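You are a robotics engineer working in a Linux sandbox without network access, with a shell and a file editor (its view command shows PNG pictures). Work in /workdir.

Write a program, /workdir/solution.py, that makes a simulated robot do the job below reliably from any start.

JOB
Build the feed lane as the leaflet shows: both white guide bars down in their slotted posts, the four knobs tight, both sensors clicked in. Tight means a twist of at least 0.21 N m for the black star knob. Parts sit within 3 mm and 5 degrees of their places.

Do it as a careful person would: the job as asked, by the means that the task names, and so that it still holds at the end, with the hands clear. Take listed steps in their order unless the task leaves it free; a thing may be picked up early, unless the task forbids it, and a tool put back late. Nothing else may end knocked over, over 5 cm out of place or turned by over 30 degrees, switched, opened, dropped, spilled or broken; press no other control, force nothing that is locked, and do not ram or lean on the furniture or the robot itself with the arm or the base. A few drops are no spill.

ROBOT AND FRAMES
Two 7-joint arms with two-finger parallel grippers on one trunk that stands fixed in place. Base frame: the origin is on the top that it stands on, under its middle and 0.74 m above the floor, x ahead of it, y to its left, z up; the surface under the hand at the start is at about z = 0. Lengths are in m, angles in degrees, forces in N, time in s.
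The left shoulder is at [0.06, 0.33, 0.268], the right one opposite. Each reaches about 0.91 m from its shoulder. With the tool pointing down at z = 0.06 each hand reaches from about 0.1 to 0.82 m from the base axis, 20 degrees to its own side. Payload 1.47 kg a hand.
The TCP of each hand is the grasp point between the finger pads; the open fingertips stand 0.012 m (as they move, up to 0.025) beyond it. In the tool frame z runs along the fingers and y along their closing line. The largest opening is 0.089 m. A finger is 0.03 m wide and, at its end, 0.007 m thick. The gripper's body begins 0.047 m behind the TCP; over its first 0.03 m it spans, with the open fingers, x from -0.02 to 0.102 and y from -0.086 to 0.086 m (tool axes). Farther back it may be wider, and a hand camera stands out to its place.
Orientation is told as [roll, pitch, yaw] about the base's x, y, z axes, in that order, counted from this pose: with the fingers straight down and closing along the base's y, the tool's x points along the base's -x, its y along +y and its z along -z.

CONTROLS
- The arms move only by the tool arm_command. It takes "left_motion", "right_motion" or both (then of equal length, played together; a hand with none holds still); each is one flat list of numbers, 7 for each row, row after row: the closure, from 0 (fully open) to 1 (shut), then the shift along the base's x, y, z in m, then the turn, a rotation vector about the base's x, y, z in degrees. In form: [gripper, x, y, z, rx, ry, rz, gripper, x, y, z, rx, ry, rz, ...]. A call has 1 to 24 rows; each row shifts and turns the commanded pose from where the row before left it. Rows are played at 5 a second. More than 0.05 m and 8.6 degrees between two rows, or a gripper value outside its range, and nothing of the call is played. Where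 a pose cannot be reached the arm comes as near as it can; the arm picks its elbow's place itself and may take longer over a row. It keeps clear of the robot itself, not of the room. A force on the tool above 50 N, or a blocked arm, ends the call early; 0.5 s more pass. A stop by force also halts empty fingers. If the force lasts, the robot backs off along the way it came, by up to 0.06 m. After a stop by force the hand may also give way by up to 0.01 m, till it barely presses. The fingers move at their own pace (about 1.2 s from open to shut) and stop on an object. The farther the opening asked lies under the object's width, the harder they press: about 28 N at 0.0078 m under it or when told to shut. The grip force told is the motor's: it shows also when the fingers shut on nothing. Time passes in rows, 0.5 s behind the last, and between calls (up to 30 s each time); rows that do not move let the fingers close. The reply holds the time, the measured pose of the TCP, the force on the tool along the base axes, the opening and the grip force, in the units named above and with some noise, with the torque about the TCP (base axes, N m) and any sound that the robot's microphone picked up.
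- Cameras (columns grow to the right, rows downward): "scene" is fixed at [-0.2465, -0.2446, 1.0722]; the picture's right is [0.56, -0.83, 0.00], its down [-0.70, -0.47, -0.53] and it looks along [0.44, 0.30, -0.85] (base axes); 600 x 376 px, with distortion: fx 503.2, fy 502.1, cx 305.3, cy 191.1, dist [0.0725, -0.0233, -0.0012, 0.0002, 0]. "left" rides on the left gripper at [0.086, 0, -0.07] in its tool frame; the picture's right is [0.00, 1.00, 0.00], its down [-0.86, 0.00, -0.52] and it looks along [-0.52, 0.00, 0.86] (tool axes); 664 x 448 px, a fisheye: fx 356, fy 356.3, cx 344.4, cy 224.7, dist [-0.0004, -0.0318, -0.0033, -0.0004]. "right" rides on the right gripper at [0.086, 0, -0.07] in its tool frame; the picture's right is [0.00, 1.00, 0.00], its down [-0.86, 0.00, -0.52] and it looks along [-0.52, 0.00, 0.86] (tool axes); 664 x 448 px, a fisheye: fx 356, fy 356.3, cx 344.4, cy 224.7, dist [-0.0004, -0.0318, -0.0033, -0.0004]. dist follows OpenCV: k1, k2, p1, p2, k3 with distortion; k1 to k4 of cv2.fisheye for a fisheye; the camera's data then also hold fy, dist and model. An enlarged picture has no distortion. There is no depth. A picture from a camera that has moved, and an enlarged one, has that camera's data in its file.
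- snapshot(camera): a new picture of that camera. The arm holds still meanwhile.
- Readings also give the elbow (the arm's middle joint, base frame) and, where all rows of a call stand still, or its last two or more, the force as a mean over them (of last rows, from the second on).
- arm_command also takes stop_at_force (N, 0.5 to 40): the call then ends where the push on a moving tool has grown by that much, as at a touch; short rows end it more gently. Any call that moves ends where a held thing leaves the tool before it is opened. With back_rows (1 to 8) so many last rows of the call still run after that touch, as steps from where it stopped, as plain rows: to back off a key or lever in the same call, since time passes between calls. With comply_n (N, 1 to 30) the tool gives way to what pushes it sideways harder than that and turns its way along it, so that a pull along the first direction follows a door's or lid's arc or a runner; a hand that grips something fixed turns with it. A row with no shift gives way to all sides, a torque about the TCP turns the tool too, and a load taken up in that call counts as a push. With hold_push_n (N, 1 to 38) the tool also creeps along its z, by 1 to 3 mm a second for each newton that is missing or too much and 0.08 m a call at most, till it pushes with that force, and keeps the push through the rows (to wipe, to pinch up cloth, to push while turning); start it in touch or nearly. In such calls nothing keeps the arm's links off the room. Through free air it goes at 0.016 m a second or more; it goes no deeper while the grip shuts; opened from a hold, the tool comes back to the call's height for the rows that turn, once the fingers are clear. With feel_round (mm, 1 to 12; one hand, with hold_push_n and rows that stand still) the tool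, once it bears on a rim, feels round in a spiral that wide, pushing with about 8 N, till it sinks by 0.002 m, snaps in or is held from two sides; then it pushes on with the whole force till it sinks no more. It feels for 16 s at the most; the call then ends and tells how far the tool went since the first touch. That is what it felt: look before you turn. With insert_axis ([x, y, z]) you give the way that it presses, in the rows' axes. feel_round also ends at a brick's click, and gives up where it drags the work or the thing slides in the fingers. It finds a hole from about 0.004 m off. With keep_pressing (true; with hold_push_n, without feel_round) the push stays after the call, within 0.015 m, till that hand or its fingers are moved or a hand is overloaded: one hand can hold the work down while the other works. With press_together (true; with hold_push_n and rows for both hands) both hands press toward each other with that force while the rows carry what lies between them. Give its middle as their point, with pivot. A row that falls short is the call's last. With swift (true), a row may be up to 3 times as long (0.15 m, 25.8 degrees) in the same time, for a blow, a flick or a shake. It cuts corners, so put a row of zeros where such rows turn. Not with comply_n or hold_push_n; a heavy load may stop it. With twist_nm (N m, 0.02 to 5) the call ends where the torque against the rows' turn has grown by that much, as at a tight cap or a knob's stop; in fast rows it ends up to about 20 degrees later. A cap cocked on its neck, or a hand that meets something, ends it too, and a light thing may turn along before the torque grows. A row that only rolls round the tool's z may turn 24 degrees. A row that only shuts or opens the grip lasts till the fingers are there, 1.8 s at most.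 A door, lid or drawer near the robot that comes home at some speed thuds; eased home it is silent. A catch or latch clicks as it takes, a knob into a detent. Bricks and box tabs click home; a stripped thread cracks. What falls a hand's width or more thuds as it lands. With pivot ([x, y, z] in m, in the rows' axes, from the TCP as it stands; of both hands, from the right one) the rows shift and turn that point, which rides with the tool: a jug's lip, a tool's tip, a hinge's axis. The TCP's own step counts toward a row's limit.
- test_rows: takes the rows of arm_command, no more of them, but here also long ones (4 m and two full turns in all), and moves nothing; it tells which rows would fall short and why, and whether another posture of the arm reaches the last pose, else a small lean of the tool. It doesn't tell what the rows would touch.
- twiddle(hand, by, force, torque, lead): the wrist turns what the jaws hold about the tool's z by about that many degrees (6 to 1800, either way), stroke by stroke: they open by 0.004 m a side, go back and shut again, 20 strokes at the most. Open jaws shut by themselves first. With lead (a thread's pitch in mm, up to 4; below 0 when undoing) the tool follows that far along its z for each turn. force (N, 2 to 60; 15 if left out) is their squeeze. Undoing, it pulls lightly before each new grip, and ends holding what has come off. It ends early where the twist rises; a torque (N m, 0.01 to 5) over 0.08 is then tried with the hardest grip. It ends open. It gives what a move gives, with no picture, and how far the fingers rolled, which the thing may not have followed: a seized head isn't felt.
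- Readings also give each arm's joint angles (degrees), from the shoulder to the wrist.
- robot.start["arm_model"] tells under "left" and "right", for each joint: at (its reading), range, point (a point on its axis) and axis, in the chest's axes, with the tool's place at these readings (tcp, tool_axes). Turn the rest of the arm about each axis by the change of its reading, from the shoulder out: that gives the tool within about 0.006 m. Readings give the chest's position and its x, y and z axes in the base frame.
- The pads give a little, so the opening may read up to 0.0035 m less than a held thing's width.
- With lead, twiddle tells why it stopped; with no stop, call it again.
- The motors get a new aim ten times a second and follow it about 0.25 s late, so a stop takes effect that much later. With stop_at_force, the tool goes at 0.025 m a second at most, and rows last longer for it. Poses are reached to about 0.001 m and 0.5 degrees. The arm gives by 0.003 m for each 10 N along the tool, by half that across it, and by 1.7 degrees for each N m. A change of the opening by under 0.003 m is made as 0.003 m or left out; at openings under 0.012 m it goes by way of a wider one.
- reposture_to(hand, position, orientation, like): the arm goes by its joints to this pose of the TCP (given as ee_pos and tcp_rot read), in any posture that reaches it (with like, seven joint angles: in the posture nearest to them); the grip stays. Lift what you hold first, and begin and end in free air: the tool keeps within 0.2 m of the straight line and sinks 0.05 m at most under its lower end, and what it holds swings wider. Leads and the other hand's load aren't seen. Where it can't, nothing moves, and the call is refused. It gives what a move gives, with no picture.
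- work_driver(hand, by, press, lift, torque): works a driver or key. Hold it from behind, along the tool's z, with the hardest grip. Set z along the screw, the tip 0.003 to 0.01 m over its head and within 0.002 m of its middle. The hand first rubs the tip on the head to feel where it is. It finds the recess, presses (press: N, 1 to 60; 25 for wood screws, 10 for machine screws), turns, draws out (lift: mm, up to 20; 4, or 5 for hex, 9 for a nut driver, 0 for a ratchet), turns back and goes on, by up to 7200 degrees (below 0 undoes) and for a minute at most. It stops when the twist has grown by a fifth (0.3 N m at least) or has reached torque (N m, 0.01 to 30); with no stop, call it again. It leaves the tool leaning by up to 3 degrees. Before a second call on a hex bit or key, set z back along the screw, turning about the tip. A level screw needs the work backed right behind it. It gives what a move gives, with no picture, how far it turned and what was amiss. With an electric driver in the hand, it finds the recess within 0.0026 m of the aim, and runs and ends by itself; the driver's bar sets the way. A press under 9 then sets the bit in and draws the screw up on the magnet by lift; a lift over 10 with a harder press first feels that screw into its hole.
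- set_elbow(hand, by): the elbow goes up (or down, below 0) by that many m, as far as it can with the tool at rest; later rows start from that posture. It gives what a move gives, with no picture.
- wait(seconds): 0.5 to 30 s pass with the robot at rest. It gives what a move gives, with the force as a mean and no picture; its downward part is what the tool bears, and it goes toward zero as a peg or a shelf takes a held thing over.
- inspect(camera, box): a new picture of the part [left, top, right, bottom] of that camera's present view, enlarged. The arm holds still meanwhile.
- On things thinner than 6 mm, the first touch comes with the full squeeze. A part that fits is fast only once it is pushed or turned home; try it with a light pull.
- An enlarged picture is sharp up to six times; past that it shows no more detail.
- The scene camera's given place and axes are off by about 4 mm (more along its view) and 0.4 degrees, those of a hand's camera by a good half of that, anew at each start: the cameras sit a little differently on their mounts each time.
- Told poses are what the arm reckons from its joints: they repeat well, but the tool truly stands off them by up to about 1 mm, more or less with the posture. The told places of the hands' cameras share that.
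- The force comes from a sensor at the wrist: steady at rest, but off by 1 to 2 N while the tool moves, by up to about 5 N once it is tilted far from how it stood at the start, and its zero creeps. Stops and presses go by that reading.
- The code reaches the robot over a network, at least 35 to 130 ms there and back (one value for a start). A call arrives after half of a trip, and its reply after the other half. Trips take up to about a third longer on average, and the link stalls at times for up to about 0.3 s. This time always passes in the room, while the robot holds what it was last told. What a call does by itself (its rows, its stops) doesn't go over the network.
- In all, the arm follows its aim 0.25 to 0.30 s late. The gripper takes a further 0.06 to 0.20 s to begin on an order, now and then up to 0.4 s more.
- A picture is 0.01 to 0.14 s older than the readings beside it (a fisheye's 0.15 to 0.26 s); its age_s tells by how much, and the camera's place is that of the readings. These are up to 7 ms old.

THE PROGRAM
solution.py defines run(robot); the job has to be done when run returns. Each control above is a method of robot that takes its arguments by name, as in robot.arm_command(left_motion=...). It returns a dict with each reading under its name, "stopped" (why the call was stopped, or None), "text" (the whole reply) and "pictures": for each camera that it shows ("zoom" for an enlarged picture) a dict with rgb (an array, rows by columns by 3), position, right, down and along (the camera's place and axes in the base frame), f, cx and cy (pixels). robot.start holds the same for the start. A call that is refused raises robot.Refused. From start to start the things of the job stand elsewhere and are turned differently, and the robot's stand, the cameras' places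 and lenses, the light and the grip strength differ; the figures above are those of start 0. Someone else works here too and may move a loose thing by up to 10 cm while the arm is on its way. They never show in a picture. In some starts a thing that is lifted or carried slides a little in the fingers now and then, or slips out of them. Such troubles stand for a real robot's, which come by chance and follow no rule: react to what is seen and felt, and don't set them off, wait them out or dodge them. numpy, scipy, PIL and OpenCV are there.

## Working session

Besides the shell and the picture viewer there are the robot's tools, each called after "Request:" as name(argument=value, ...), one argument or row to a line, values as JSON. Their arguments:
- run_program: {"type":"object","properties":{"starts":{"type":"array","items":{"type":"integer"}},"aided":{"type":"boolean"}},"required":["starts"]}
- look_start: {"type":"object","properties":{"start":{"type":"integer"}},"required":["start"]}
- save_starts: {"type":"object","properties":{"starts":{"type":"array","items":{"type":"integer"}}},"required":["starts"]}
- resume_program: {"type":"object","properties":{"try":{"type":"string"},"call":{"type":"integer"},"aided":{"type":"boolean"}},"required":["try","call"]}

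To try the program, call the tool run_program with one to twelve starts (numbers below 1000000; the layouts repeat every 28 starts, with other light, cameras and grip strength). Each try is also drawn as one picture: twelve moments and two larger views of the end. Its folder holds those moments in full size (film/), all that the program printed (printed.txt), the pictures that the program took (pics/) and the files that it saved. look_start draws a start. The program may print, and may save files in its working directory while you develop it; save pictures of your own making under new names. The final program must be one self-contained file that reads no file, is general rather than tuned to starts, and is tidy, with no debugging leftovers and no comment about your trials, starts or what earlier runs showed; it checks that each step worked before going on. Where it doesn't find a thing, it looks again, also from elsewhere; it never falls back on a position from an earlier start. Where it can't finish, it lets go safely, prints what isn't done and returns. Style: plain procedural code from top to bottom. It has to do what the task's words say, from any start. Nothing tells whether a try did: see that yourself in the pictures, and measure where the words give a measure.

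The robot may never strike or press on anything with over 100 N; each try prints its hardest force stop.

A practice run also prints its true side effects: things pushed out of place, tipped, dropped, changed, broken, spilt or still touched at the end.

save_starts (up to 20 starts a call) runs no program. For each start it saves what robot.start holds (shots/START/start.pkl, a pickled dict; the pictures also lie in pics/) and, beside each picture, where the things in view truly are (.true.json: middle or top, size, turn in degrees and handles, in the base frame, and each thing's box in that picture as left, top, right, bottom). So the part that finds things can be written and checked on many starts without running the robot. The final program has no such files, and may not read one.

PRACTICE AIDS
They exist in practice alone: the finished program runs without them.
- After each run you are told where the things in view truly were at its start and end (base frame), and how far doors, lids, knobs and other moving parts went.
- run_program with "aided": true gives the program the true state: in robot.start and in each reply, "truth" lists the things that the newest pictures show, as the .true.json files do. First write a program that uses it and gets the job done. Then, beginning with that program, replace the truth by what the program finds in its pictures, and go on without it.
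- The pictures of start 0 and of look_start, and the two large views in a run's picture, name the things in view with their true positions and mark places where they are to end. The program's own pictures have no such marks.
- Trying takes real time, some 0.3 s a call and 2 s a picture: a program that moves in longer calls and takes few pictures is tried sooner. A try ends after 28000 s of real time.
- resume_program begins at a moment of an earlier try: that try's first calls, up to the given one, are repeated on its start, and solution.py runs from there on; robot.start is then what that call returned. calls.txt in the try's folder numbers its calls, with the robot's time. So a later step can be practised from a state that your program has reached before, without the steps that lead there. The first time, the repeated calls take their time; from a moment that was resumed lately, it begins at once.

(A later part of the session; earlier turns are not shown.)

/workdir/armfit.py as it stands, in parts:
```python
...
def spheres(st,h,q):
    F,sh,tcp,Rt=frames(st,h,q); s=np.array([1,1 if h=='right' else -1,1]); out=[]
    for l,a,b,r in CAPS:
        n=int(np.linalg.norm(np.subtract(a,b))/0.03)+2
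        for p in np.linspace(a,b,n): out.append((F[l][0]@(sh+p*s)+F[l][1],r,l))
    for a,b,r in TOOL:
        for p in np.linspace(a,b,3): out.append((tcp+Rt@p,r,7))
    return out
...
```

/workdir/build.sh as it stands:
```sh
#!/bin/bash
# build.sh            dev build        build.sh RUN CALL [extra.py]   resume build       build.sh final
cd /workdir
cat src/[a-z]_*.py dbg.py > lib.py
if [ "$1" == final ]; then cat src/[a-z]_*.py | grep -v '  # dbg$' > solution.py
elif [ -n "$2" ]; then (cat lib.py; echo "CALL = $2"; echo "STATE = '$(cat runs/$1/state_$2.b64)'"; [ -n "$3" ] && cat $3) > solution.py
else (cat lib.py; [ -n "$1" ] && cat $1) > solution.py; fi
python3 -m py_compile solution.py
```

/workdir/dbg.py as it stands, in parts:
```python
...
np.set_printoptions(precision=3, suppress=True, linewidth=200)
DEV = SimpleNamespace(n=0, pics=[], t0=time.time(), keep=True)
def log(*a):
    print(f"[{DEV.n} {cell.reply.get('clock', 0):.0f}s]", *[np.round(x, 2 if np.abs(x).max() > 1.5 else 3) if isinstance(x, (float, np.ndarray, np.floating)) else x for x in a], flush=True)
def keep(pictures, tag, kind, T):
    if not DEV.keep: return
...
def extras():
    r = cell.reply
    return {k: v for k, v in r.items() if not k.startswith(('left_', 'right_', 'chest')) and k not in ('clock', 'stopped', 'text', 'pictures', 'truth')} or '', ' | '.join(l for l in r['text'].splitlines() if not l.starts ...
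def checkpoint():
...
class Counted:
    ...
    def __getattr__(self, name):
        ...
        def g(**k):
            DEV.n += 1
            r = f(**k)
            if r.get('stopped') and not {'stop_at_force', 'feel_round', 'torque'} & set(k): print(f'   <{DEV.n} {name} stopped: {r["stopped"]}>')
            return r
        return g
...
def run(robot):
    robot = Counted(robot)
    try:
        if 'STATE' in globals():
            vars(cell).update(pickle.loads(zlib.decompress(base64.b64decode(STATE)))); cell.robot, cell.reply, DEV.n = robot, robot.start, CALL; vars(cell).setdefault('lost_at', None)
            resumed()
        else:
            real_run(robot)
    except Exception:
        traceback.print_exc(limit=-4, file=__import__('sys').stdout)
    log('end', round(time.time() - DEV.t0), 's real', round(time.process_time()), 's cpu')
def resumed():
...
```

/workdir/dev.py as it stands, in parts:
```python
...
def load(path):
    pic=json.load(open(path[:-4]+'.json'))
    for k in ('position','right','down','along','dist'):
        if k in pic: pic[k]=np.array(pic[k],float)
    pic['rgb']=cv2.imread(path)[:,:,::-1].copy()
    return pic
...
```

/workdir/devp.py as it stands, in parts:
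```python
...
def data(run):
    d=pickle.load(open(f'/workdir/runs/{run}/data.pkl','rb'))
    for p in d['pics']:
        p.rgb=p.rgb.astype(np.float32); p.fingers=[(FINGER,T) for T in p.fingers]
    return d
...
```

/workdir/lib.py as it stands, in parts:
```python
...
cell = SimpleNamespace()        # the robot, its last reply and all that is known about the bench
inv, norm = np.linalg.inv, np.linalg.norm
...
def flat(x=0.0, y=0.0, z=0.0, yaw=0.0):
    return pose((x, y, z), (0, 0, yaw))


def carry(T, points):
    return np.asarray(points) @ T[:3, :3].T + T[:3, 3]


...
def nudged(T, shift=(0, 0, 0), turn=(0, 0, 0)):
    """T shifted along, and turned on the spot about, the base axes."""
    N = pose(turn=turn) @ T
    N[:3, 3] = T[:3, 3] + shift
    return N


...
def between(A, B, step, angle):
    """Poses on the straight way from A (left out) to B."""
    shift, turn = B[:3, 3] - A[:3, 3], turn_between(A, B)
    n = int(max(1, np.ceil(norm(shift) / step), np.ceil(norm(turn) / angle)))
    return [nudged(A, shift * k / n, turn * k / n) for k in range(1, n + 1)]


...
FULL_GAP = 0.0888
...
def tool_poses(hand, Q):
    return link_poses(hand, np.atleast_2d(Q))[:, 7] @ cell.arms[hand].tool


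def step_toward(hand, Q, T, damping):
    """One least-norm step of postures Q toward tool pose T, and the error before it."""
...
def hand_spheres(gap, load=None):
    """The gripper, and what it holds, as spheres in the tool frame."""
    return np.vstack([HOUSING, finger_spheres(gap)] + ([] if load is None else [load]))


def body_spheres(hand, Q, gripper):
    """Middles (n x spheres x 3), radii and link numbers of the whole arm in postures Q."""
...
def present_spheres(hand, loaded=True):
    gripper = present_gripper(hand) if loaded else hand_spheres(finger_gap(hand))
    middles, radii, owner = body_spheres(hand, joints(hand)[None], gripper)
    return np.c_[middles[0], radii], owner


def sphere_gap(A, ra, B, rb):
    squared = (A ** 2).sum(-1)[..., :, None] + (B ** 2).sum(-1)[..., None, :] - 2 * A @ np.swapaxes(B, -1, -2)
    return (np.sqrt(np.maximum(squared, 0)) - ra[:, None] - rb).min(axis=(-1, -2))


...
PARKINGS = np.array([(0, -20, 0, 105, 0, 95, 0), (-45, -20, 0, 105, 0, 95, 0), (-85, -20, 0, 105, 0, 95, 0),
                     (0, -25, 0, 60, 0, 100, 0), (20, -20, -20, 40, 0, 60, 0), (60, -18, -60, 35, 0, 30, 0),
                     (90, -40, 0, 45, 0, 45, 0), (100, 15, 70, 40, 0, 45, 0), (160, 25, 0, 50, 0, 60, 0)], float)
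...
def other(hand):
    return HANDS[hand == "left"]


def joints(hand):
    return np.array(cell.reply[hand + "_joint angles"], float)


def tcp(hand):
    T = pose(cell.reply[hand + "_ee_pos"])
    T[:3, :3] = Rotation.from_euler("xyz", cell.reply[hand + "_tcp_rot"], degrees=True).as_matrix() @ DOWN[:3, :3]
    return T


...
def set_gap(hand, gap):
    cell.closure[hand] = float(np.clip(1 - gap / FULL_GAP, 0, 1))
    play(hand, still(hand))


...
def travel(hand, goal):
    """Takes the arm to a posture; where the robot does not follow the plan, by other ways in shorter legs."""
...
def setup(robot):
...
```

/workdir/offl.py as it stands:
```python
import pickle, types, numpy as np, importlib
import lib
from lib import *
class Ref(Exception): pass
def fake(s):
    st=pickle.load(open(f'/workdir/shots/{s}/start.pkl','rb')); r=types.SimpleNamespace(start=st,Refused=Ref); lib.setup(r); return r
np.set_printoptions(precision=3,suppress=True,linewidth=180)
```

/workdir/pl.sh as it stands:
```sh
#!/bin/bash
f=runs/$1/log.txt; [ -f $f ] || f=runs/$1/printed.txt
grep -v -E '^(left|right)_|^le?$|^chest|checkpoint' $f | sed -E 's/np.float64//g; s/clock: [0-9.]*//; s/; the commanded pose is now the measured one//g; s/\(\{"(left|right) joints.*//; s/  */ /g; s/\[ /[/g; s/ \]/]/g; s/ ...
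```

View /workdir/pics/m1.png

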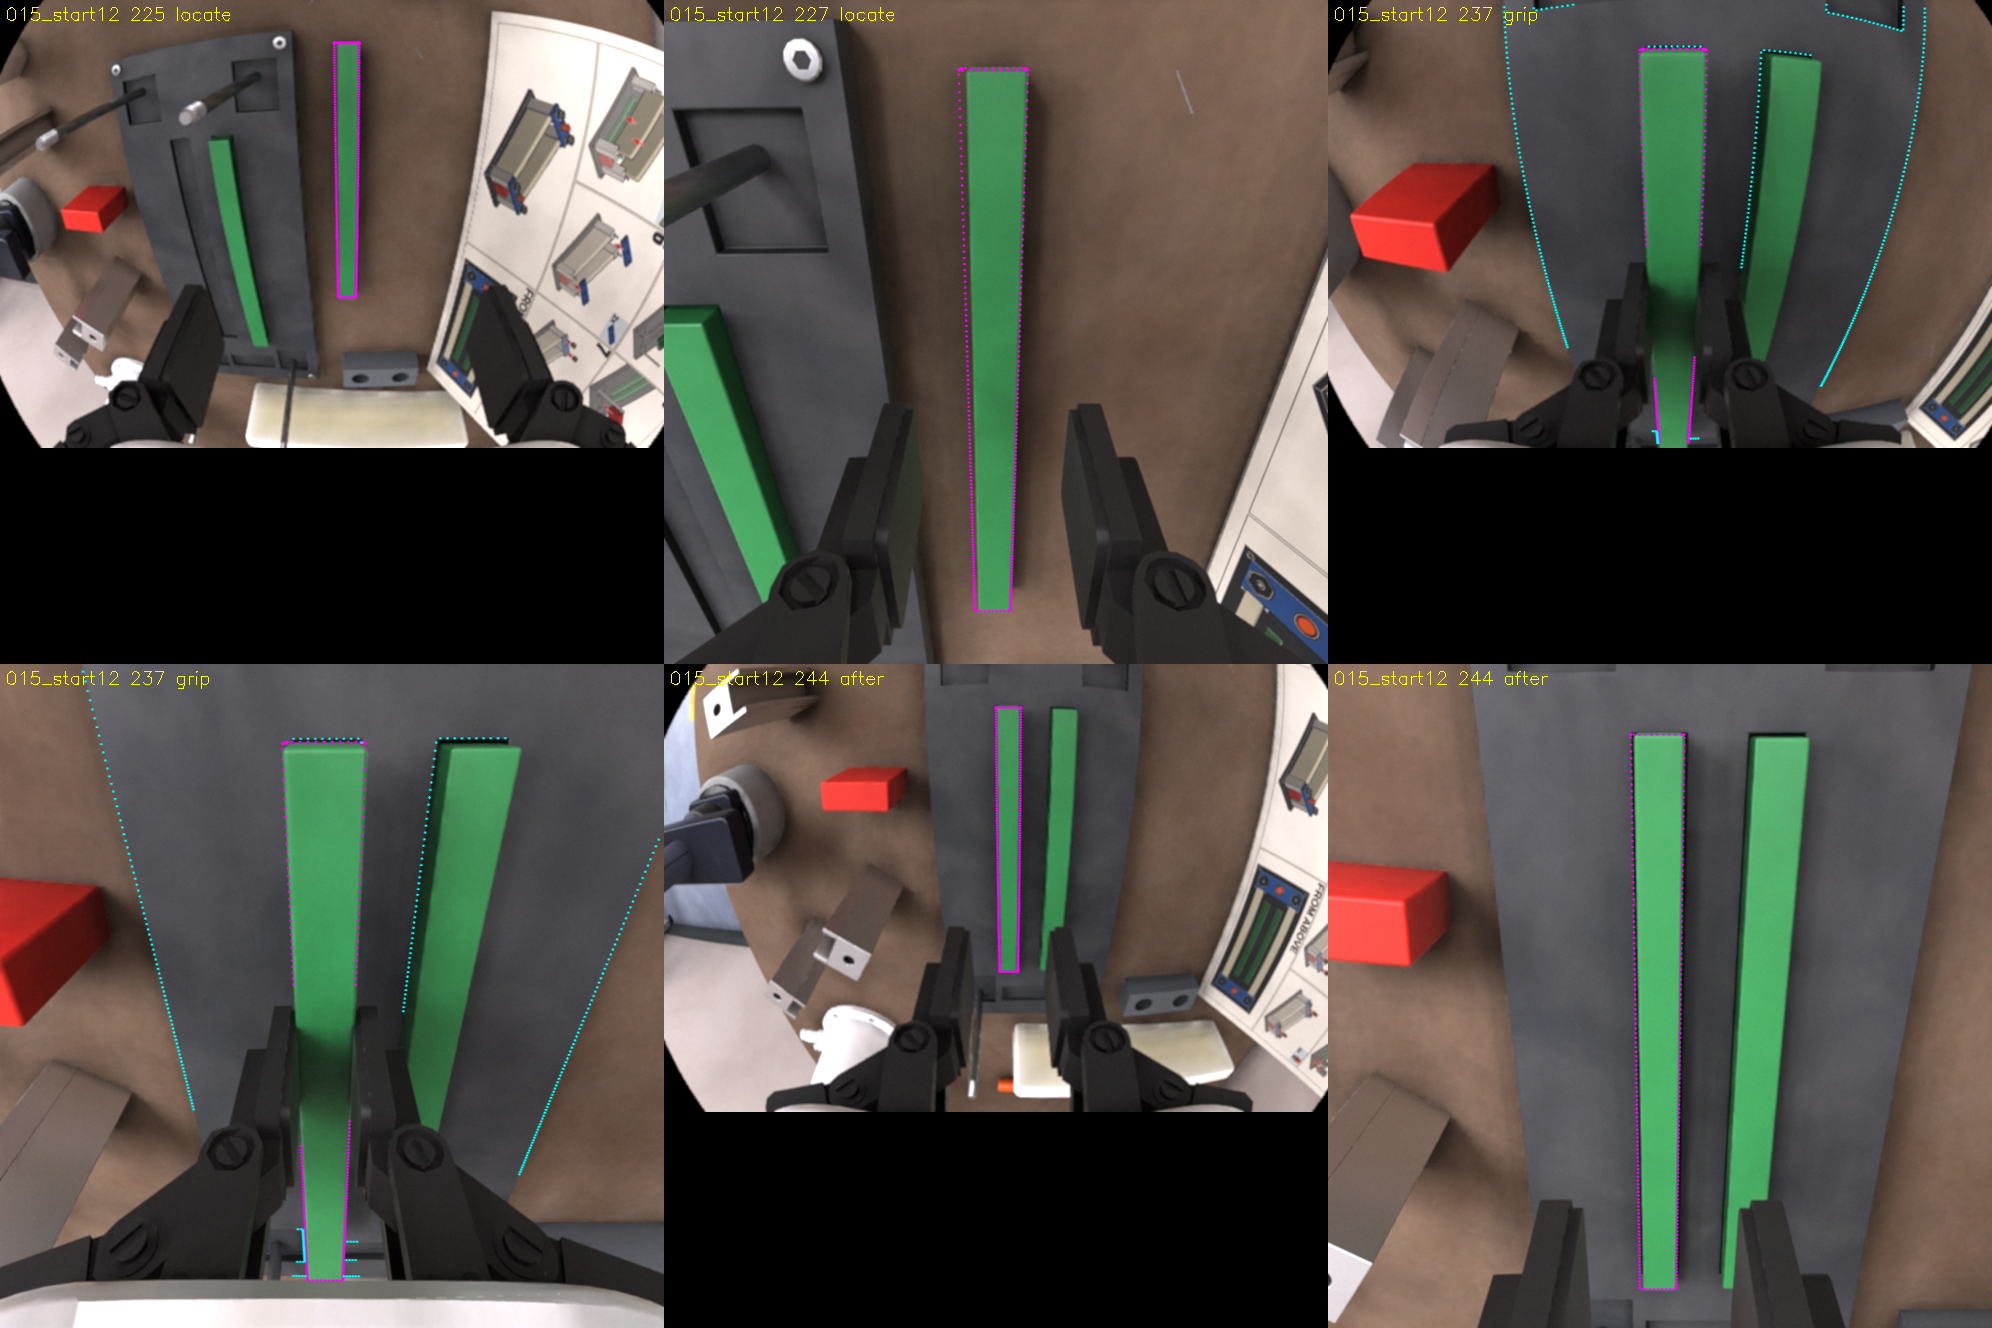

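```bash
cd /workdir; ./pl.sh 015_start1 | sed -n 22,104p | cut -c1-150; ./pl.sh 015_start7 | grep -n -A4 "drag " | cut -c1-150
```

```text
[170 238s] sure [.277 -.59 .013] [-.315 .949 -.] 1.132 .432
[176 248s] sure [.47 -.307 .032] [-.001 0 1.] .844 .598
[176 248s] plan strip right [.4 -.145 .008] 0 .026
[179 254s] locate strip [-1.74 .45 -.32] [-.014 .001 .033] .805 [.611 .859] [.374 .127 .784]
[181 256s] locate strip [.118 -.614 .1] [-.228 .027 .055] .753 [.448 .833] [.093 .052 .344]
[185 262s] grip .018 [.102 .104 -.168] [-.2 -.74 .24]
[186 263s] lifted .018 [-.5 -.6 -1.1] [-.052 -.015 .01]
Trouble: the strip cannot be brought to its place.
[191 271s] in hand [-.887 -.163 .208] [.015 -.613 .167] [.705 .663] [.518 .764 .778]
[194 273s] in hand [.492 .284 .925] [-.023 .609 -.165] [.647 .645] [.579 .639 .702]
[196 276s] set down [.623 .557 -1.474]
[199 282s] plan strip right [.478 -.055 .008] 0 .053
[203 289s] locate strip [-1.495 -.138 -.703] [-.007 .001 .116] .813 [.797 .824] [.351 .127 .777]
[205 292s] locate strip [.814 .639 -.379] [.419 -.053 .207] .671 [.494 .764] [.093 .053 .347]
[209 297s] grip .018 [-.171 .187 .031] [-.73 -.52 -.3]
[210 299s] lifted .018 [-.7 -.9 -.9] [.028 -.023 -.01]
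 <211 arm_command stopped: stopped in row 11 (right hand): the held thing left the tool>
Trouble: stopped in row 11 (right hand): the held thing left the tool.
[219 308s] new strip [.478 -.058 .008] .85 .578
[219 308s] plan strip right [.478 -.058 .008] 0 .015
[222 312s] locate strip [-.177 .064 -.604] [-.001 0 -.037] .826 [.825 .832] [.35 .128 .777]
[224 315s] locate strip [1.64 .75 -.94] [.355 -.047 .085] .697 [.386 .796] [.096 .053 .346]
[228 321s] grip .018 [-.071 -.18 .225] [-.56 -.89 -.09]
[229 322s] lifted .018 [-.8 -.7 -.8] [.056 .054 -.]
[238 334s] in hand [.514 -.523 1.378] [.046 .713 .211] [.561 .562] [.6 .597 .29]
[238 334s] base [.287 -.23 .183] [-.045 -.031 .001] .549 [.103 .116 .113]
[240 337s] sank -2.42 [-.4 -.4 .1]
[245 342s] seat strip [.36 -.17 -4.85] [1.59 .06 -.03] .719 [.141 .175 .936]
[245 342s] plan strip right [.16 -.045 .008] 1 .0
[252 351s] locate strip [.54 -1.8 -.9] [-.002 .002 -.037] .773 [.799 .768] [.352 .129 .786]
[254 353s] locate strip [.65 .62 -2.48] [-.015 -.005 .062] .676 [.481 .82] [.102 .053 .504]
[258 359s] grip .018 [.255 .402 -.534] [-.09 -1.02 .01]
[259 360s] lifted .018 [-.6 -.8 -.9] [.08 .07 .01]
Trouble: the strip cannot be brought to its place.
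[264 366s] in hand [-.559 -.93 -1.215] [.09 1.144 -.004] [.653 .65] [.699 .651 .685]
[267 369s] in hand [-.202 -.051 -.514] [.002 -.058 -.002] [.612 .613] [.436 .621 .737]
[269 372s] set down [-.516 -.281 -.024]
[272 377s] plan strip right [.16 -.03 .008] 1 .0
[275 380s] locate strip [-1.258 .257 -1.086] [-.018 -0 -.253] .757 [.792 .771] [.352 .128 .798]
[277 383s] locate strip [.28 -.03 -2.21] [.121 -.002 .067] .652 [.32 .837] [.103 .053 .546]
[281 389s] grip .018 [-.136 -.341 .572] [-.42 -.82 -.1]
[282 390s] lifted .018 [-.1 -.8 -1.] [-.05 .05 .01]
[287 397s] in hand [-1.062 -.742 -.156] [.071 .126 .177] [.659 .654] [.571 .621 .773]
[287 397s] base [.158 .352 .262] [-.027 .137 .071] .538 [.098 .1 .113]
[289 401s] sank -1.398 [0 -.2 .]
[294 405s] seat strip [.02 -.22 -3.99] [1.72 .02 -.08] .707 [.141 .194 .933]
[294 405s] relay block left [.436 .277 .027] [.445 -.105 .027] .006
[298 413s] locate block [.058 -1.062 -.215] [.002 -.008 -.294] .777 [.822 .756] [.193 .376 .88]
[300 415s] locate block [-.954 .217 .951] [-.068 .21 .268] .629 [.625 .645] [.055 .118 .24]
[304 421s] grip .022 [-.593 -.502 -.39] [.58 .36 .22]
[305 422s] lifted .022 [.5 .2 -.9] [.019 .012 -.02]
[308 428s] in hand [-2.49 -.62 .21] [-.311 .914 -.095] [.608 .626] [.624 .624 .607]
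[311 431s] in hand [-.316 .203 .148] [-.483 -.157 -.129] [.589 .588] [.549 .64 .608]
[313 434s] set down [-.072 .149 .703]
[316 439s] plan block right [.445 -.105 .027] 0 .0
[321 448s] locate block [-.659 -.136 -.063] [-.02 .002 -.345] .819 [.867 .755] [.191 .384 .874]
[323 450s] locate block [.761 -.694 .598] [-.198 -.069 .04] .629 [.67 .577] [.054 .118 .243]
[327 456s] grip .022 [-.841 -.041 -.502] [.03 -1.22 .05]
[328 457s] lifted .022 [-.2 -1.3 -1.3] [-.05 0 .]
[333 464s] in hand [.913 -.653 .147] [.684 -.242 .015] [.582 .583] [.573 .63 .667]
[333 464s] base [-.008 .629 -.008] [-.051 .105 -.081] .601 [.098 .068 .158]
[335 467s] sank .487 [.1 -1.6 .5]
[340 472s] seat block [.025 .326 1.086] [-.219 -.143 -.187] .616 [.145 .066 .37]
[340 472s] plan post right [.296 -.507 .052] 0 .029
[344 485s] locate post [-.105 -.927 -.069] [.05 -.06 -1.61] .535 [.671 .494] [.35 .163 .684]
[346 487s] locate post [-1.433 -.46 -.119] [.018 .028 .207] .498 [.679 .386] [.127 .056 .234]
[350 493s] grip .034 [.067 .167 -.276] [.02 -1.75 -.05]
[351 494s] lifted .034 [-.3 -1.2 -3.2] [-.034 -.029 -.]
 <352 arm_command stopped: stopped in row 5 (right hand): the held thing left the tool>
Trouble: stopped in row 5 (right hand): the held thing left the tool.
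[359 502s] new post [.297 -.504 .052] .714 .604
[359 502s] plan post right [.297 -.504 .052] 0 .045
[362 506s] locate post [-.626 -.438 -.087] [.112 -.018 -.66] .538 [.686 .49] [.356 .158 .687]
[364 508s] locate post [-1.024 -.027 .148] [-.068 .002 .031] .501 [.68 .389] [.126 .055 .233]
[368 515s] grip .034 [-.174 -.075 -.547] [-.41 -1.63 -.02]
[369 516s] lifted .034 [-.2 -1.1 -2.9] [.098 .001 .01]
[380 531s] in hand [.65 .16 3.14] [-.129 .922 .036] [.381 .382] [.569 .294 .663]
[380 531s] base [.476 -.08 .576] [-.009 -.049 -.015] .539 [.222 .268 .419]
[384 543s] sank 4.7 [-.3 -1.1 -3.2]
[385 553s] felt : held 
[385 553s] at [-.52 -.202 -.495]
[390 557s] seat post [.485 -.338 -.338] [-.105 -.062 .784] .449 [.063 .148 .364]
[390 557s] plan post right [.029 -.448 .052] 1 14.96
67:[244 347s] drag sensor right [.188 -.406 .013] [-.035 0 .] 40.0
68-[248 359s] locate sensor [.847 .497 -.095] [.882 .087 .221] .495 [.458 .639] [.485 .576 .989]
69-[252 370s] dragged None [-34.89 .82 -10.47] [-35 0 .] [.1 -.1 .]
70-[256 374s] new sensor [.181 -.403 .013] 1.016 .394
71-[260 377s] sure [.183 -.403 .013] [.122 -.993 -.] 1.046 .581
--
128:[394 650s] drag sensor right [.183 -.403 .013] [-.035 0 .] 40.0
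129-[398 660s] locate sensor [-.125 .95 -.005] [-.05 -.006 .29] .573 [.555 .654] [.442 .548 .988]
130-[402 671s] dragged None [-34.71 -.08 -9.07] [-35 0 .] [.6 -.3 .2]
131-[406 676s] new sensor [.173 -.406 .013] .927 .342
132-[410 679s] sure [.173 -.407 .013] [.087 -.996 -.001] .984 .378
```

```bash
cd /workdir; grep -l test_rows e*.py; cat t_self.py | head -30; grep -h -m3 -i "test_rows\|would" runs/00*/printed.txt | cut -c1-400 | head; cat $(grep -l test_rows e*.py | tail -1) | head -50
```

```text
e3.py
e6.py
from offl import *
import re
fake(4)
log=pickle.load(open('runs/009_start4/selflog.pkl','rb'))
g=hand_spheres(0.045); res=[]
for ql,qr,T0,d,turn,text in log:
    m=re.search(r'\(row (\d+): ([^;]*);',text)
    first=int(m.group(1)) if m else 25; why=m.group(2) if m else 'ok'
    cell.reply=dict(cell.reply); cell.reply['right_joint angles']=qr
    Q=ql[None].copy(); qs=[]
    for k in range(1,min(first,24)+1):
        T=nudged(T0,d*k/24,turn*k/24)
        for Tm in between(nudged(T0,d*(k-1)/24,turn*(k-1)/24),T,0.006,3):
            for _ in range(2): Q=Q+step_toward('left',Q,Tm,0.004)[0]
        qs.append(Q[0])
    qs=np.array(qs); mid,rad,own=body_spheres('left',qs,g)
    vals={}
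    for l,la in PAIRS_APART.items():
        for k in range(la,8): vals[f'{l}-{k}']=sphere_gap(mid[:,own==l],rad[own==l],mid[:,own==k],rad[own==k])
    vals['mast']=sphere_gap(mid[:,own>0],rad[own>0],cell.mast[:,:3],cell.mast[:,3])
    o=present_spheres('right')[0]; vals['other']=sphere_gap(mid[:,own>0],rad[own>0],o[:,:3],o[:,3])
    k=min(vals,key=lambda k:vals[k][-1])
    okmin={k:v[:-1].min() if len(v)>1 else 1 for k,v in vals.items()}
    res.append((why,k,vals[k][-2] if len(qs)>1 else 9,vals[k][-1],okmin))
import collections
print(collections.Counter(r[0] for r in res))
by=collections.defaultdict(list)
for why,k,a,b,_ in res:
    if 'meet' in why: by[k].append((round(a*1000),round(b*1000)))
for k,v in by.items(): print(k,sorted(v,key=lambda x:x[1]))
left ([0.185, 0.365, 0.11], [0, 0, 0.0]) {'stopped': None, 'text': "left hand would fall short: row 4 (row 4: the arm would meet the robot's body; short by 0.14 m and 0.0 degrees; no clear posture reaches the last pose from here; it does with the tool turned by [-30.0, 0.0, 0.0] degrees about the base axes)", 'left hand would fall short': "row 4 (row 4: the arm would meet the robot's body; short b
left ([0.185, 0.365, 0.11], [0, 0, 89.91]) {'stopped': None, 'text': "left hand would fall short: row 3, 4 (row 3: the arm would meet the robot's body; short by 0.086 m and 0.0 degrees; no clear posture reaches the last pose from here; it does with the tool turned by [-21.0, 21.0, 0.0] degrees about the base axes)", 'left hand would fall short': "row 3, 4 (row 3: the arm would meet the robot's bod
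left ([0.185, 0.365, 0.11], [0, 0, 179.82]) {'stopped': None, 'text': 'left hand would fall short: row 1, 2, 3, 4 (row 1: joint 1, 7 at its end (1 is at the shoulder); short by 0.109 m and 63.0 degrees; another posture of the arm reaches the last pose)', 'left hand would fall short': 'row 1, 2, 3, 4 (row 1: joint 1, 7 at its end (1 is at the shoulder); short by 0.109 m and 63.0 degrees; another po
import pickle, re
def run(robot):
    setup(robot); cell.wall_x, cell.wall_y = 0.74, -0.9
    cell.fixed=[(flat(0.3,-0.2,0.07),np.array([0.5,0.7,0.07])),(flat(0.62,-0.2,0.15),np.array([0.1,0.23,0.15]))]
    h='left'; log=[]
    travel('right',PARKINGS[8]); print('parked',joints('right'))
    set_gap(h,0.045)
    rng=np.random.default_rng(1)
    for q in ([0,-20,0,120,0,80,0],[60,-30,-30,130,-20,80,0],[0,0,0,150,160,-20,0],[0,-10,0,160,90,30,0],[-60,-50,40,150,30,70,40]):
        q=np.array(q,float)
        try: travel(h,q)
        except Trouble as e: print('trouble',q,e); continue
        print(q,joints(h),cell.reply['clock'])
        T0=tcp(h)
        for k in range(45):
            tgt=[(0.06,0.33),(0.06,0.33),(0,0),(0.06,-0.33)][k%4]
            p=np.array([tgt[0]+rng.normal()*0.06,tgt[1]+rng.normal()*0.06,rng.uniform(0.03,0.3)])
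            # stepwise rows so that the first failing row is known
            d=p-T0[:3,3]; turn=np.array([0,0,rng.uniform(-90,90)])+rng.normal(size=3)*10
            rows=[[0.5,*(d/24),*(turn/24)]]*24
            r=robot.test_rows(left_motion=np.ravel(rows).tolist())
            log.append((joints(h),joints('right'),T0,d,turn,r['text']))
    pickle.dump(log,open('selflog.pkl','wb'))
    travel(h,np.array([30,-20,0,120,0,80,0.]))
    T0=tcp(h)
    for d in ([0.0005,0,0],[0.001,0,0],[0,0,0],[0,0.002,0],[0,0,-0.01],[0.02,0.02,0],[0,0,0]):
        T=nudged(T0,d); out=[]
        for k in range(3):
            glide(h,T,step=0.015); out.append((np.round((tcp(h)[:3,3]-T[:3,3])*1000,1).tolist(),np.round(turn_between(T,tcp(h)),2).tolist()))
        print(d,out)
```

```bash
cd /workdir; python3 - <<'EOF'
s=open('dbg.py').read()
s=s.replace('''DEV = SimpleNamespace(n=0, pics=[], t0=time.time(), keep=True)
def log(*a):
    print(f"[{DEV.n} {cell.reply.get('clock', 0):.0f}s]", *[np.round(x, 2 if np.abs(x).max() > 1.5 else 3) if isinstance(x, (float, np.ndarray, np.floating)) else x for x in a], flush=True)
''','''import builtins, time
DEV = SimpleNamespace(n=0, pics=[], t0=time.time(), keep=True, said=[], file=None)
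def log(*a):
    if DEV.file is None: DEV.file = open('log.txt', 'w')
    builtins.print(f"[{DEV.n} {cell.reply.get('clock', 0):.0f}s]", *[np.round(x, 2 if np.abs(x).max() > 1.5 else 3) if isinstance(x, (float, np.ndarray, np.floating)) else x for x in a], flush=True, file=DEV.file)
def dev_print(text):
    log(text); DEV.said.append(f'{DEV.n}:{text}')
''')
s=s.replace('''    return {k: v for k, v in r.items() if not k.startswith(('left_', 'right_', 'chest')) and k not in ('clock', 'stopped', 'text', 'pictures', 'truth')} or '', ' | '.join(l for l in r['text'].splitlines() if not l.startswith(('left_', 'right_', 'chest', 'clock')))[:300]''',
'''    return {k[-28:]: v for k, v in r.items() if not k.startswith(('left_', 'right_', 'chest', 'head')) and 'allow' not in k and k not in ('clock', 'stopped', 'text', 'pictures', 'truth')} or \'\'''')
s=s.replace('''            if r.get('stopped') and not {'stop_at_force', 'feel_round', 'torque'} & set(k): print(f'   <{DEV.n} {name} stopped: {r["stopped"]}>')
''','''            if r.get('stopped') and not {'stop_at_force', 'feel_round', 'torque'} & set(k): log(f'   <{name} stopped: {r["stopped"]}>')
            if name != 'twiddle' and r.get('heard'): log('   <heard', r['heard'], '>')
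            DEV.pics.append((DEV.n, name, k, {a: b for a, b in r.items() if a not in ('pictures', 'truth', 'text')}))
''')
s=s.replace('''    robot = Counted(robot)
''','''    robot = Counted(robot); globals()['print'] = dev_print
''')
s=s.replace('''        traceback.print_exc(limit=-4, file=__import__('sys').stdout)
    log('end', round(time.time() - DEV.t0), 's real', round(time.process_time()), 's cpu')''','''        log(traceback.format_exc(limit=-6)); DEV.said.append(traceback.format_exc(limit=-2)[-400:])
    log('end', round(time.time() - DEV.t0), 's real', round(time.process_time()), 's cpu')
    pickle.dump(DEV.pics, open('calls.pkl', 'wb'))
    builtins.print(len(DEV.said), 'said;', DEV.n, 'calls;', ' | '.join(t[:70] for t in DEV.said[:-1])[:300], DEV.said[-1:])''')
open('dbg.py','w').write(s)
EOF
cat > e10.py <<'EOF'
import re
def real_run(robot):
    setup(robot); cell.wall_x, cell.wall_y = 0.74, -0.9
    cell.fixed=[(flat(0.3,-0.2,0.07),np.array([0.5,0.7,0.07])),(flat(0.62,-0.2,0.15),np.array([0.1,0.23,0.15]))]
    out=[]; rng=np.random.default_rng(1)
    for h,q,park in (('left',[55,10,0,105,0,70,0],8),('right',[0,-30,0,135,0,75,0],8),('right',[50,-20,0,130,0,70,50],2)):
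        travel(other(h),PARKINGS[park])
        for j7 in (-120,0,120):
            travel(h,np.array(q[:6]+[j7],float)); T0=tcp(h)
            for k in range(14):
                tgt=(0.06,-0.33) if q[0]!=50 else (0,0)
                p=np.array([tgt[0]+rng.normal()*0.03,tgt[1]+rng.normal()*0.04,rng.uniform(0.02,0.25)])
                d=p-T0[:3,3]; turn=np.array([0,0,rng.uniform(-50,50)])+rng.normal(size=3)*8*(k%2)
                out.append([h,joints(h),joints(other(h)),T0,d,turn,[]])
            for actual in (FULL_GAP,0.02):
                set_gap(h,actual)
                for o in out[-14:]:
                    for c in (0,0.78):
                        rows=[[c,*(o[4]*0.3),*(o[5]*0.3)]]+[[c,*(o[4]*0.025),*(o[5]*0.025)]]*23
                        if actual==FULL_GAP or c: o[6].append(robot.test_rows(**{h+'_motion':np.ravel(rows).tolist()})['text'])
            set_gap(h,FULL_GAP)
    pickle.dump(out,open('selflog.pkl','wb'))
EOF
./build.sh e10.py
```

```text
(no output)
```

Request:
run_program(
  starts=[4],
  aided=true,
)

```text
start 4: the program ran to its end; ended at 135 s after 444 calls; force stops 0; side effects: none; picture: runs/016_start4/film.png
truly, at the start (base frame, m): green slide strip middle [0.41, -0.189, 0.008], turned -90.0 degrees; white guide bar middle [0.438, 0.009, 0.05], turned -2.0 degrees; blue bridge middle [0.141, -0.014, 0.006], turned -25.0 degrees; green slide strip middle [0.452, -0.18, 0.008], turned -89.0 degrees; white guide bar middle [0.252, -0.48, 0.05], turned 2.0 degrees; blue bridge middle [0.373, -0.614, 0.006], turned -43.0 degrees; slotted post middle [0.137, 0.217, 0.052], turned -90.0 degrees; slotted post middle [0.511, 0.215, 0.052], turned -36.0 degrees; slotted post middle [0.082, -0.559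, 0.052], turned -174.0 degrees; slotted post middle [0.245, -0.624, 0.052], turned -140.0 degrees; red stop block middle [0.537, 0.151, 0.028], turned 111.0 degrees; orange sensor middle [0.564, -0.687, 0.013], turned -27.0 degrees; orange sensor middle [0.56, -0.544, 0.013], turned -47.0 degrees; black star knob middle [0.376, 0.071, 0.012], turned 115.0 degrees; black star knob middle [0.379, 0.202, 0.012], turned -121.0 degrees; black star knob middle [0.223, -0.706, 0.012], turned 2.0 degrees
truly, at the end (base frame, m): green slide strip middle [0.41, -0.189, 0.008], turned -90.0 degrees; white guide bar middle [0.438, 0.009, 0.05], turned -2.0 degrees; blue bridge middle [0.141, -0.014, 0.006], turned -25.0 degrees; green slide strip middle [0.452, -0.18, 0.008], turned -89.0 degrees; white guide bar middle [0.252, -0.48, 0.05], turned 2.0 degrees; blue bridge middle [0.373, -0.614, 0.006], turned -43.0 degrees; slotted post middle [0.137, 0.217, 0.052], turned -90.0 degrees; slotted post middle [0.511, 0.215, 0.052], turned -36.0 degrees; slotted post middle [0.082, -0.559, 0.052], turned -174.0 degrees; slotted post middle [0.245, -0.624, 0.052], turned -140.0 degrees; red stop block middle [0.537, 0.151, 0.028], turned 111.0 degrees; orange sensor middle [0.564, -0.687, 0.013], turned -27.0 degrees; orange sensor middle [0.56, -0.544, 0.013], turned -47.0 degrees; black star knob middle [0.376, 0.071, 0.012], turned 115.0 degrees; black star knob middle [0.379, 0.202, 0.012], turned -121.0 degrees; black star knob middle [0.223, -0.706, 0.012], turned 2.0 degrees
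0 said; 444 calls;  []
```

```bash
cd /workdir; cat > t21.py <<'EOF'
from offl import *
import re
fake(4)
log=pickle.load(open('runs/016_start4/selflog.pkl','rb')); data=[]
for h,q,qo,T0,d,turn,texts in log:
    fs=[]
    for t in texts:
        m=re.search(r'\(row (\d+): ([^;]*);',t); fs.append((int(m.group(1)),m.group(2)[:30]) if m else (25,'ok'))
    first=fs[0][0]
    cell.reply=dict(cell.reply); cell.reply[other(h)+'_joint angles']=qo
    fr=lambda k:0.3+0.025*(k-1)
    Q=q[None].copy(); qs=[]; A=T0
    for k in range(1,25):
        T=nudged(T0,d*fr(k),turn*fr(k))
        for Tm in between(A,T,0.006,3):
            for _ in range(2): Q=Q+step_toward(h,Q,Tm,0.004)[0]
        A=T; qs.append(Q[0])
    qs=np.array(qs); col=np.vstack([a.spheres[a.links==0] for a in cell.arms.values()])
    def gaps(k,gap):
        mid,rad,own=body_spheres(h,qs[k-1:k],hand_spheres(gap)); s=own==7
        o=present_spheres(other(h))[0]
        return [round(1000*float(x[0])) for x in (sphere_gap(mid[:,s],rad[s],col[:,:3],col[:,3]),sphere_gap(mid[:,(own>2)&~s],rad[(own>2)&~s],np.r_[col,o][:,:3],np.r_[col,o][:,3]),sphere_gap(mid[:,own>0],rad[own>0],cell.mast[:,:3],cell.mast[:,3]))]
    k=min(first,24); T=tool_poses(h,qs[k-1])[0]
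    data.append((h,qs,fs,qo))
    print(h[0],[f[0] for f in fs],fs[0][1][-12:],'open',gaps(k,FULL_GAP),'shut',gaps(min(fs[2][0],24),0.02),'col in tool',carry(inv(T),(0.06,-0.33,T[2,3]+0.05))[:2],round(T[2,3],2)) if len(data)%2 else 0
pickle.dump(data,open('self16.pkl','wb'))
EOF
python3 t21.py
```

```text
l [14, 14, 14]  the other a open [7, 77, 149] shut [7, 77, 175] col in tool [ 0.16 -0.03] 0.12
l [17, 17, 18]  the robot's open [13, 25, 155] shut [10, 15, 154] col in tool [ 0.075 -0.09 ] 0.1
l [15, 15, 15]  the other a open [1, 51, 162] shut [1, 51, 166] col in tool [ 0.125 -0.063] 0.11
l [11, 11, 11]  the other a open [19, 80, 177] shut [19, 80, 177] col in tool [ 0.139 -0.075] 0.17
l [18, 18, 18]  the other a open [9, 35, 159] shut [9, 35, 159] col in tool [ 0.086 -0.082] 0.15
l [13, 13, 13]  the other a open [19, 84, 177] shut [19, 84, 177] col in tool [ 0.154 -0.063] 0.16
l [19, 19, 20]  the robot's open [13, 31, 158] shut [9, 22, 154] col in tool [ 0.087 -0.085] 0.1
l [13, 13, 16]  the other a open [8, 60, 161] shut [7, 30, 148] col in tool [-0.02   0.139] 0.16
l [17, 17, 17]  the other a open [3, 34, 153] shut [24, 34, 153] col in tool [0.048 0.117] 0.1
l [15, 15, 16]  the other a open [8, 34, 152] shut [16, 24, 148] col in tool [0.061 0.11 ] 0.14
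l [17, 17, 18]  the robot's open [7, 37, 141] shut [20, 28, 137] col in tool [0.053 0.119] 0.1
l [17, 17, 20]  the other a open [22, 69, 160] shut [19, 43, 149] col in tool [0.067 0.124] 0.22
l [14, 14, 15]  the other a open [1, 45, 162] shut [18, 35, 158] col in tool [0.031 0.127] 0.15
l [22, 22, 25]  the other a open [24, 50, 132] shut [31, 36, 124] col in tool [0.077 0.115] 0.22
l [19, 19, 19]  the other a open [26, 64, 154] shut [26, 64, 154] col in tool [-0.091 -0.076] 0.21
l [16, 16, 16]  the other a open [2, 29, 140] shut [2, 29, 140] col in tool [-0.117 -0.029] 0.09
l [15, 15, 15]  the other a open [6, 26, 146] shut [6, 26, 146] col in tool [-0.1   -0.056] 0.12
l [13, 13, 13]  the other a open [8, 36, 151] shut [8, 36, 151] col in tool [-0.119 -0.037] 0.14
l [16, 16, 16]  the other a open [7, 27, 141] shut [7, 27, 141] col in tool [-0.101 -0.057] 0.12
l [17, 17, 17]  the other a open [8, 32, 149] shut [20, 32, 149] col in tool [-0.07  -0.092] 0.13
l [19, 19, 20]  the other a open [17, 69, 163] shut [20, 61, 159] col in tool [-0.077 -0.098] 0.21
r [16, 16, 17]  the robot's open [7, 38, 186] shut [17, 29, 186] col in tool [ 0.064 -0.104] 0.15
r [16, 16, 16]  the robot's open [4, 88, 189] shut [18, 88, 189] col in tool [ 0.061 -0.087] 0.25
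r [12, 12, 13]  the robot's open [8, 43, 170] shut [20, 34, 169] col in tool [ 0.057 -0.116] 0.14
r [13, 13, 14]  the robot's open [8, 50, 188] shut [20, 40, 188] col in tool [ 0.054 -0.118] 0.16
r [14, 14, 17]  the robot's open [21, 81, 183] shut [16, 57, 183] col in tool [ 0.069 -0.12 ] 0.21
r [11, 11, 14]  the robot's open [15, 95, 177] shut [18, 71, 175] col in tool [ 0.034 -0.142] 0.23
r [14, 14, 17]  the robot's open [24, 72, 175] shut [22, 48, 173] col in tool [ 0.07  -0.124] 0.19
r [16, 16, 16]  the robot's open [12, 38, 191] shut [12, 38, 191] col in tool [-0.103 -0.064] 0.15
r [16, 16, 16] end (1 is at open [16, 12, 191] shut [16, 12, 191] col in tool [-0.093  0.076] 0.11
r [14, 14, 14]  the robot's open [6, 51, 183] shut [6, 51, 183] col in tool [-0.124 -0.008] 0.18
r [15, 15, 15]  the robot's open [6, 56, 184] shut [6, 56, 184] col in tool [-0.117 -0.015] 0.2
r [15, 15, 15]  the robot's open [-2, 41, 193] shut [-2, 41, 193] col in tool [-0.116  0.016] 0.17
r [17, 17, 17]  the robot's open [9, 62, 198] shut [9, 62, 198] col in tool [-0.109  0.005] 0.22
r [16, 16, 16] end (1 is at open [3, 8, 184] shut [3, 8, 184] col in tool [-0.114  0.033] 0.11
r [11, 11, 12]  the robot's open [1, 53, 176] shut [22, 43, 175] col in tool [0.007 0.135] 0.16
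r [12, 12, 13]  the robot's open [5, 80, 169] shut [17, 72, 168] col in tool [0.056 0.109] 0.23
r [15, 15, 16]  the robot's open [14, 61, 187] shut [17, 53, 188] col in tool [0.076 0.093] 0.2
r [12, 12, 13]  the robot's open [7, 95, 188] shut [25, 95, 188] col in tool [0.002 0.129] 0.26
r [16, 16, 18]  the robot's open [9, 46, 189] shut [16, 29, 190] col in tool [0.058 0.116] 0.15
r [14, 14, 16]  the robot's open [22, 61, 168] shut [16, 44, 167] col in tool [0.082 0.098] 0.19
r [17, 17, 18]  the robot's open [0, 95, 188] shut [15, 92, 189] col in tool [0.029 0.113] 0.26
r [13, 13, 13]  the robot's open [160, 95, -17] shut [184, 95, -17] col in tool [-0.115 -0.263] 0.17
r [25, 25, 25] ok open [147, 95, -9] shut [170, 95, -9] col in tool [ 0.18  -0.347] 0.24
r [20, 20, 20]  the robot's open [180, 95, -16] shut [208, 95, -16] col in tool [ 0.02  -0.313] 0.13
r [21, 21, 21]  the robot's open [181, 95, -20] shut [210, 95, -20] col in tool [-0.07  -0.303] 0.25
r [25, 25, 25] ok open [178, 95, -2] shut [199, 95, -2] col in tool [-0.158 -0.253] 0.21
r [22, 22, 23]  the robot's open [178, 95, -11] shut [200, 95, -10] col in tool [-0.181 -0.307] 0.13
r [21, 21, 21]  the robot's open [176, 95, -15] shut [203, 95, -15] col in tool [-0.071 -0.299] 0.2
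r [25, 25, 25] ok open [181, 95, -14] shut [196, 95, -15] col in tool [-0.187  0.23 ] 0.11
r [19, 19, 21]  the robot's open [187, 95, -21] shut [189, 95, -10] col in tool [-0.281  0.112] 0.14
r [25, 25, 25] ok open [172, 95, 14] shut [200, 95, 14] col in tool [-0.054  0.3  ] 0.2
r [24, 24, 24]  the robot's open [156, 95, -17] shut [156, 95, -17] col in tool [-0.275  0.235] 0.18
r [17, 17, 19]  the robot's open [190, 95, -15] shut [187, 95, -4] col in tool [-0.306  0.062] 0.2
r [25, 25, 25] ok open [173, 95, 22] shut [201, 95, 25] col in tool [-0.086  0.291] 0.24
r [25, 25, 25] ok open [165, 95, -4] shut [188, 95, -2] col in tool [-0.132  0.258] 0.12
r [25, 25, 25] ok open [159, 95, 3] shut [159, 95, 31] col in tool [ 0.303 -0.083] 0.19
r [25, 25, 25] ok open [169, 95, -9] shut [172, 95, -9] col in tool [0.172 0.229] 0.2
r [25, 25, 25] ok open [149, 95, 23] shut [149, 95, 14] col in tool [0.216 0.18 ] 0.08
r [22, 22, 22]  the robot's open [186, 95, -6] shut [186, 95, -12] col in tool [ 0.334 -0.125] 0.12
r [18, 18, 19]  the robot's open [151, 95, -17] shut [152, 95, -9] col in tool [ 0.31  -0.011] 0.13
r [25, 25, 25] ok open [192, 95, -3] shut [192, 95, 24] col in tool [0.355 0.014] 0.22
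r [24, 24, 25]  the robot's open [200, 95, -12] shut [200, 95, 5] col in tool [0.295 0.189] 0.16
```

```bash
cd /workdir; for r in 7 12; do grep -A8 -E "plan sensor" runs/015_start$r/printed.txt >/dev/null; awk '/plan sensor/{p=1} p' runs/015_start$r/printed.txt | grep -E "plan|in hand|base|sank|felt| at |seat|Trouble" | sed -E "s/  */ /g; s/\(\{\"(left|right) joints allow a turn about the tool's z of\": \[[^]]*\],//; s/'head pan, tilt': \[[^]]*\],?//; s/\}, \".*//" | cut -c1-220; done; for r in 7 12 1; do ./pl.sh 015_start$r | grep -E "lever|seat bar" | cut -c1-120; done
```

```text
[642 1664s] plan sensor right [ 0.173 -0.407 0.013] 1 35.03
[660 1691s] in hand [ 0.289 0.181 -1.046] [ 0.084 -1.479 0.121] [0.548 0.539] [0.619 0.579 0.602]
[660 1691s] base [ 0.426 0.463 -0.451] [-0.002 -0.015 -0.114] 0.536 [0.168 0.061 0.48 ]
[662 1696s] sank 1.049 [ 0.1 -0.3 1.5]
[663 1714s] felt  'the right tool went since the first touch': [0.0009, 0.0031, -0.002], 
[663 1714s] at [ 0.98 3.43 -1.05] False
[668 1719s] seat sensor [0.353 0.492 0.753] [-1.256 0.057 -0. ] 0.593 [0.044 0.16 0.567]
[683 1744s] in hand [ 2.77 -0.33 -3.58] [0.01 9.41 0.02] [0.488 0.599] [0.704 0.523 0.713]
[686 1746s] in hand [-0.582 0.344 0.04 ] [0. 0.282 0.001] [0.548 0.552] [0.635 0.546 0.651]
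[691 1755s] plan sensor right [ 0.445 -0.144 0.013] 0 35.0
Trouble: the sensor is not where it was seen.
Trouble: the fingers met something on the way to the sensor.
Trouble: the arm fell short of its aim.
Trouble: the fingers met something on the way to the sensor.
Trouble: the arm fell short of its aim.
Trouble: the arm fell short of its aim.
[778 1871s] in hand [-1.337 -0.327 1.05 ] [0.096 1.067 0.166] [0.519 0.512] [0.521 0.569 0.472]
[781 1873s] in hand [-0.418 -0.048 0.585] [ 0.122 -0.206 0.201] [0.599 0.599] [0.626 0.671 0.62 ]
[786 1881s] plan sensor right [ 0.445 -0.144 0.027] 0 0.0
[806 1910s] in hand [-0.145 0.107 0.426] [-0.086 0.399 0. ] [0.391 0.373] [0.448 0.425 0.404]
[806 1910s] base [ 0.948 -0.194 -0.919] [ 0.04 -0.019 0.057] 0.573 [0.11 0.14 0.326]
[808 1916s] sank 1.226 [0. 0.5 0.9]
[809 1924s] felt : it sank and bears again, or is held from two sides; the commanded pose is now the measured one  'the right tool went since the first touch': [-0.0001, -0.001, -0.0038],  'heard': 'snap', 'stopped in ro
[809 1924s] at [-0.06 -0.58 -2.57] False
[814 1928s] seat sensor [ 0.704 -0.048 -0.698] [ 2.26 0.01 -0. ] 0.604 [0.049 0.185 0.365]
[715 1716s] plan sensor left [ 0.445 -0.066 0.027] 1 0.0
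[733 1746s] in hand [-0.047 -0.441 -0.244] [0.106 0.663 0. ] [0.402 0.386] [0.475 0.388 0.43 ]
[733 1746s] base [ 0.115 -1.372 -0.335] [-0.082 -0.007 -0.158] 0.568 [0.092 0.145 0.324]
[735 1752s] sank 1.307 [-0.5 -0.2 1.5]
[736 1759s] felt it sank and bears again, or is held from two sides; the commanded pose is now the measured one  'the left tool went since the first touch': [-0.0005, -0.0007, -0.0037],  'heard': 'snap', 'stopped in row 
[736 1759s] at [-0.26 -0.86 -2.39] False
[741 1763s] seat sensor [ 0.49 -1.53 0.06] [-2.08 -0.07 0. ] 0.573 [0.047 0.178 0.392]
Trouble: the arm fell short of its aim.
[778 1824s] in hand [-0.084 -0.415 0.218] [-0.001 -0.312 -0.014] [0.564 0.571] [0.579 0.57 0.602]
[781 1826s] in hand [-0.08 0.049 -0.45 ] [-0.002 0.277 -0.04 ] [0.577 0.574] [0.606 0.59 0.631]
[786 1834s] plan sensor right [ 0.445 -0.066 0.013] 0 45.0
[804 1859s] in hand [ 1.177 -0.346 0.176] [-0.088 0.151 0.088] [0.471 0.493] [0.507 0.375 0.496]
[804 1859s] base [ 1.193 -0.402 -0.366] [ 0.161 -0.024 -0.086] 0.552 [0.113 0.253 0.154]
[806 1862s] sank 25.36 [ 0.3 -0.8 1.2]
[807 1878s] felt : it sank and bears again, or is held from two sides; the commanded pose is now the measured one  'the right tool went since the first touch': [-0.0012, 0.0041, -0.0305],  'heard': 'snap', 'stopped in ro
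[807 1878s] at [-1.5 4.66 -5.64] False
[812 1882s] seat sensor [0.697 1.048 0.284] [-0.236 -0.063 0. ] 0.503 [0.055 0.395 0.176]
[437 724s] bar lever -.01 [.01 .03 .] [.5 -.2 -7.2]
[444 735s] seat bar [.05 -.36 1.68] [-.378 .014 -.075] .755 [.634 .912 .571]
[461 760s] bar lever -.07 [-.07 .02 .] [.6 .2 -7.1]
[468 772s] seat bar [-.06 -.42 1.57] [-.274 -.027 -.21] .74 [.629 .931 .435]
[501 786s] bar lever -.02 [-.02 .01 .] [0 .1 -6.2]
[508 797s] seat bar [.23 -.19 2.63] [-.198 .194 -.108] .833 [.634 .913 .575]
[530 832s] bar lever -.08 [-.08 0 -.07] [-1 -.3 -6.7]
[537 843s] seat bar [.34 -.14 3.1] [-.201 .28 .042] .875 [.633 .908 .568]
[502 816s] bar lever .03 [-.03 -.02 .01] [0 -1.5 -7.2]
[509 828s] seat bar [.295 -.336 1.199] [-.332 .25 -.05] .819 [.634 .909 .563]
[528 858s] bar lever -.05 [-.05 .03 .] [.1 -1.4 -7.2]
[535 869s] seat bar [-.1 .8 1.61] [.445 -.083 -.161] .811 [.633 .908 .562]
```

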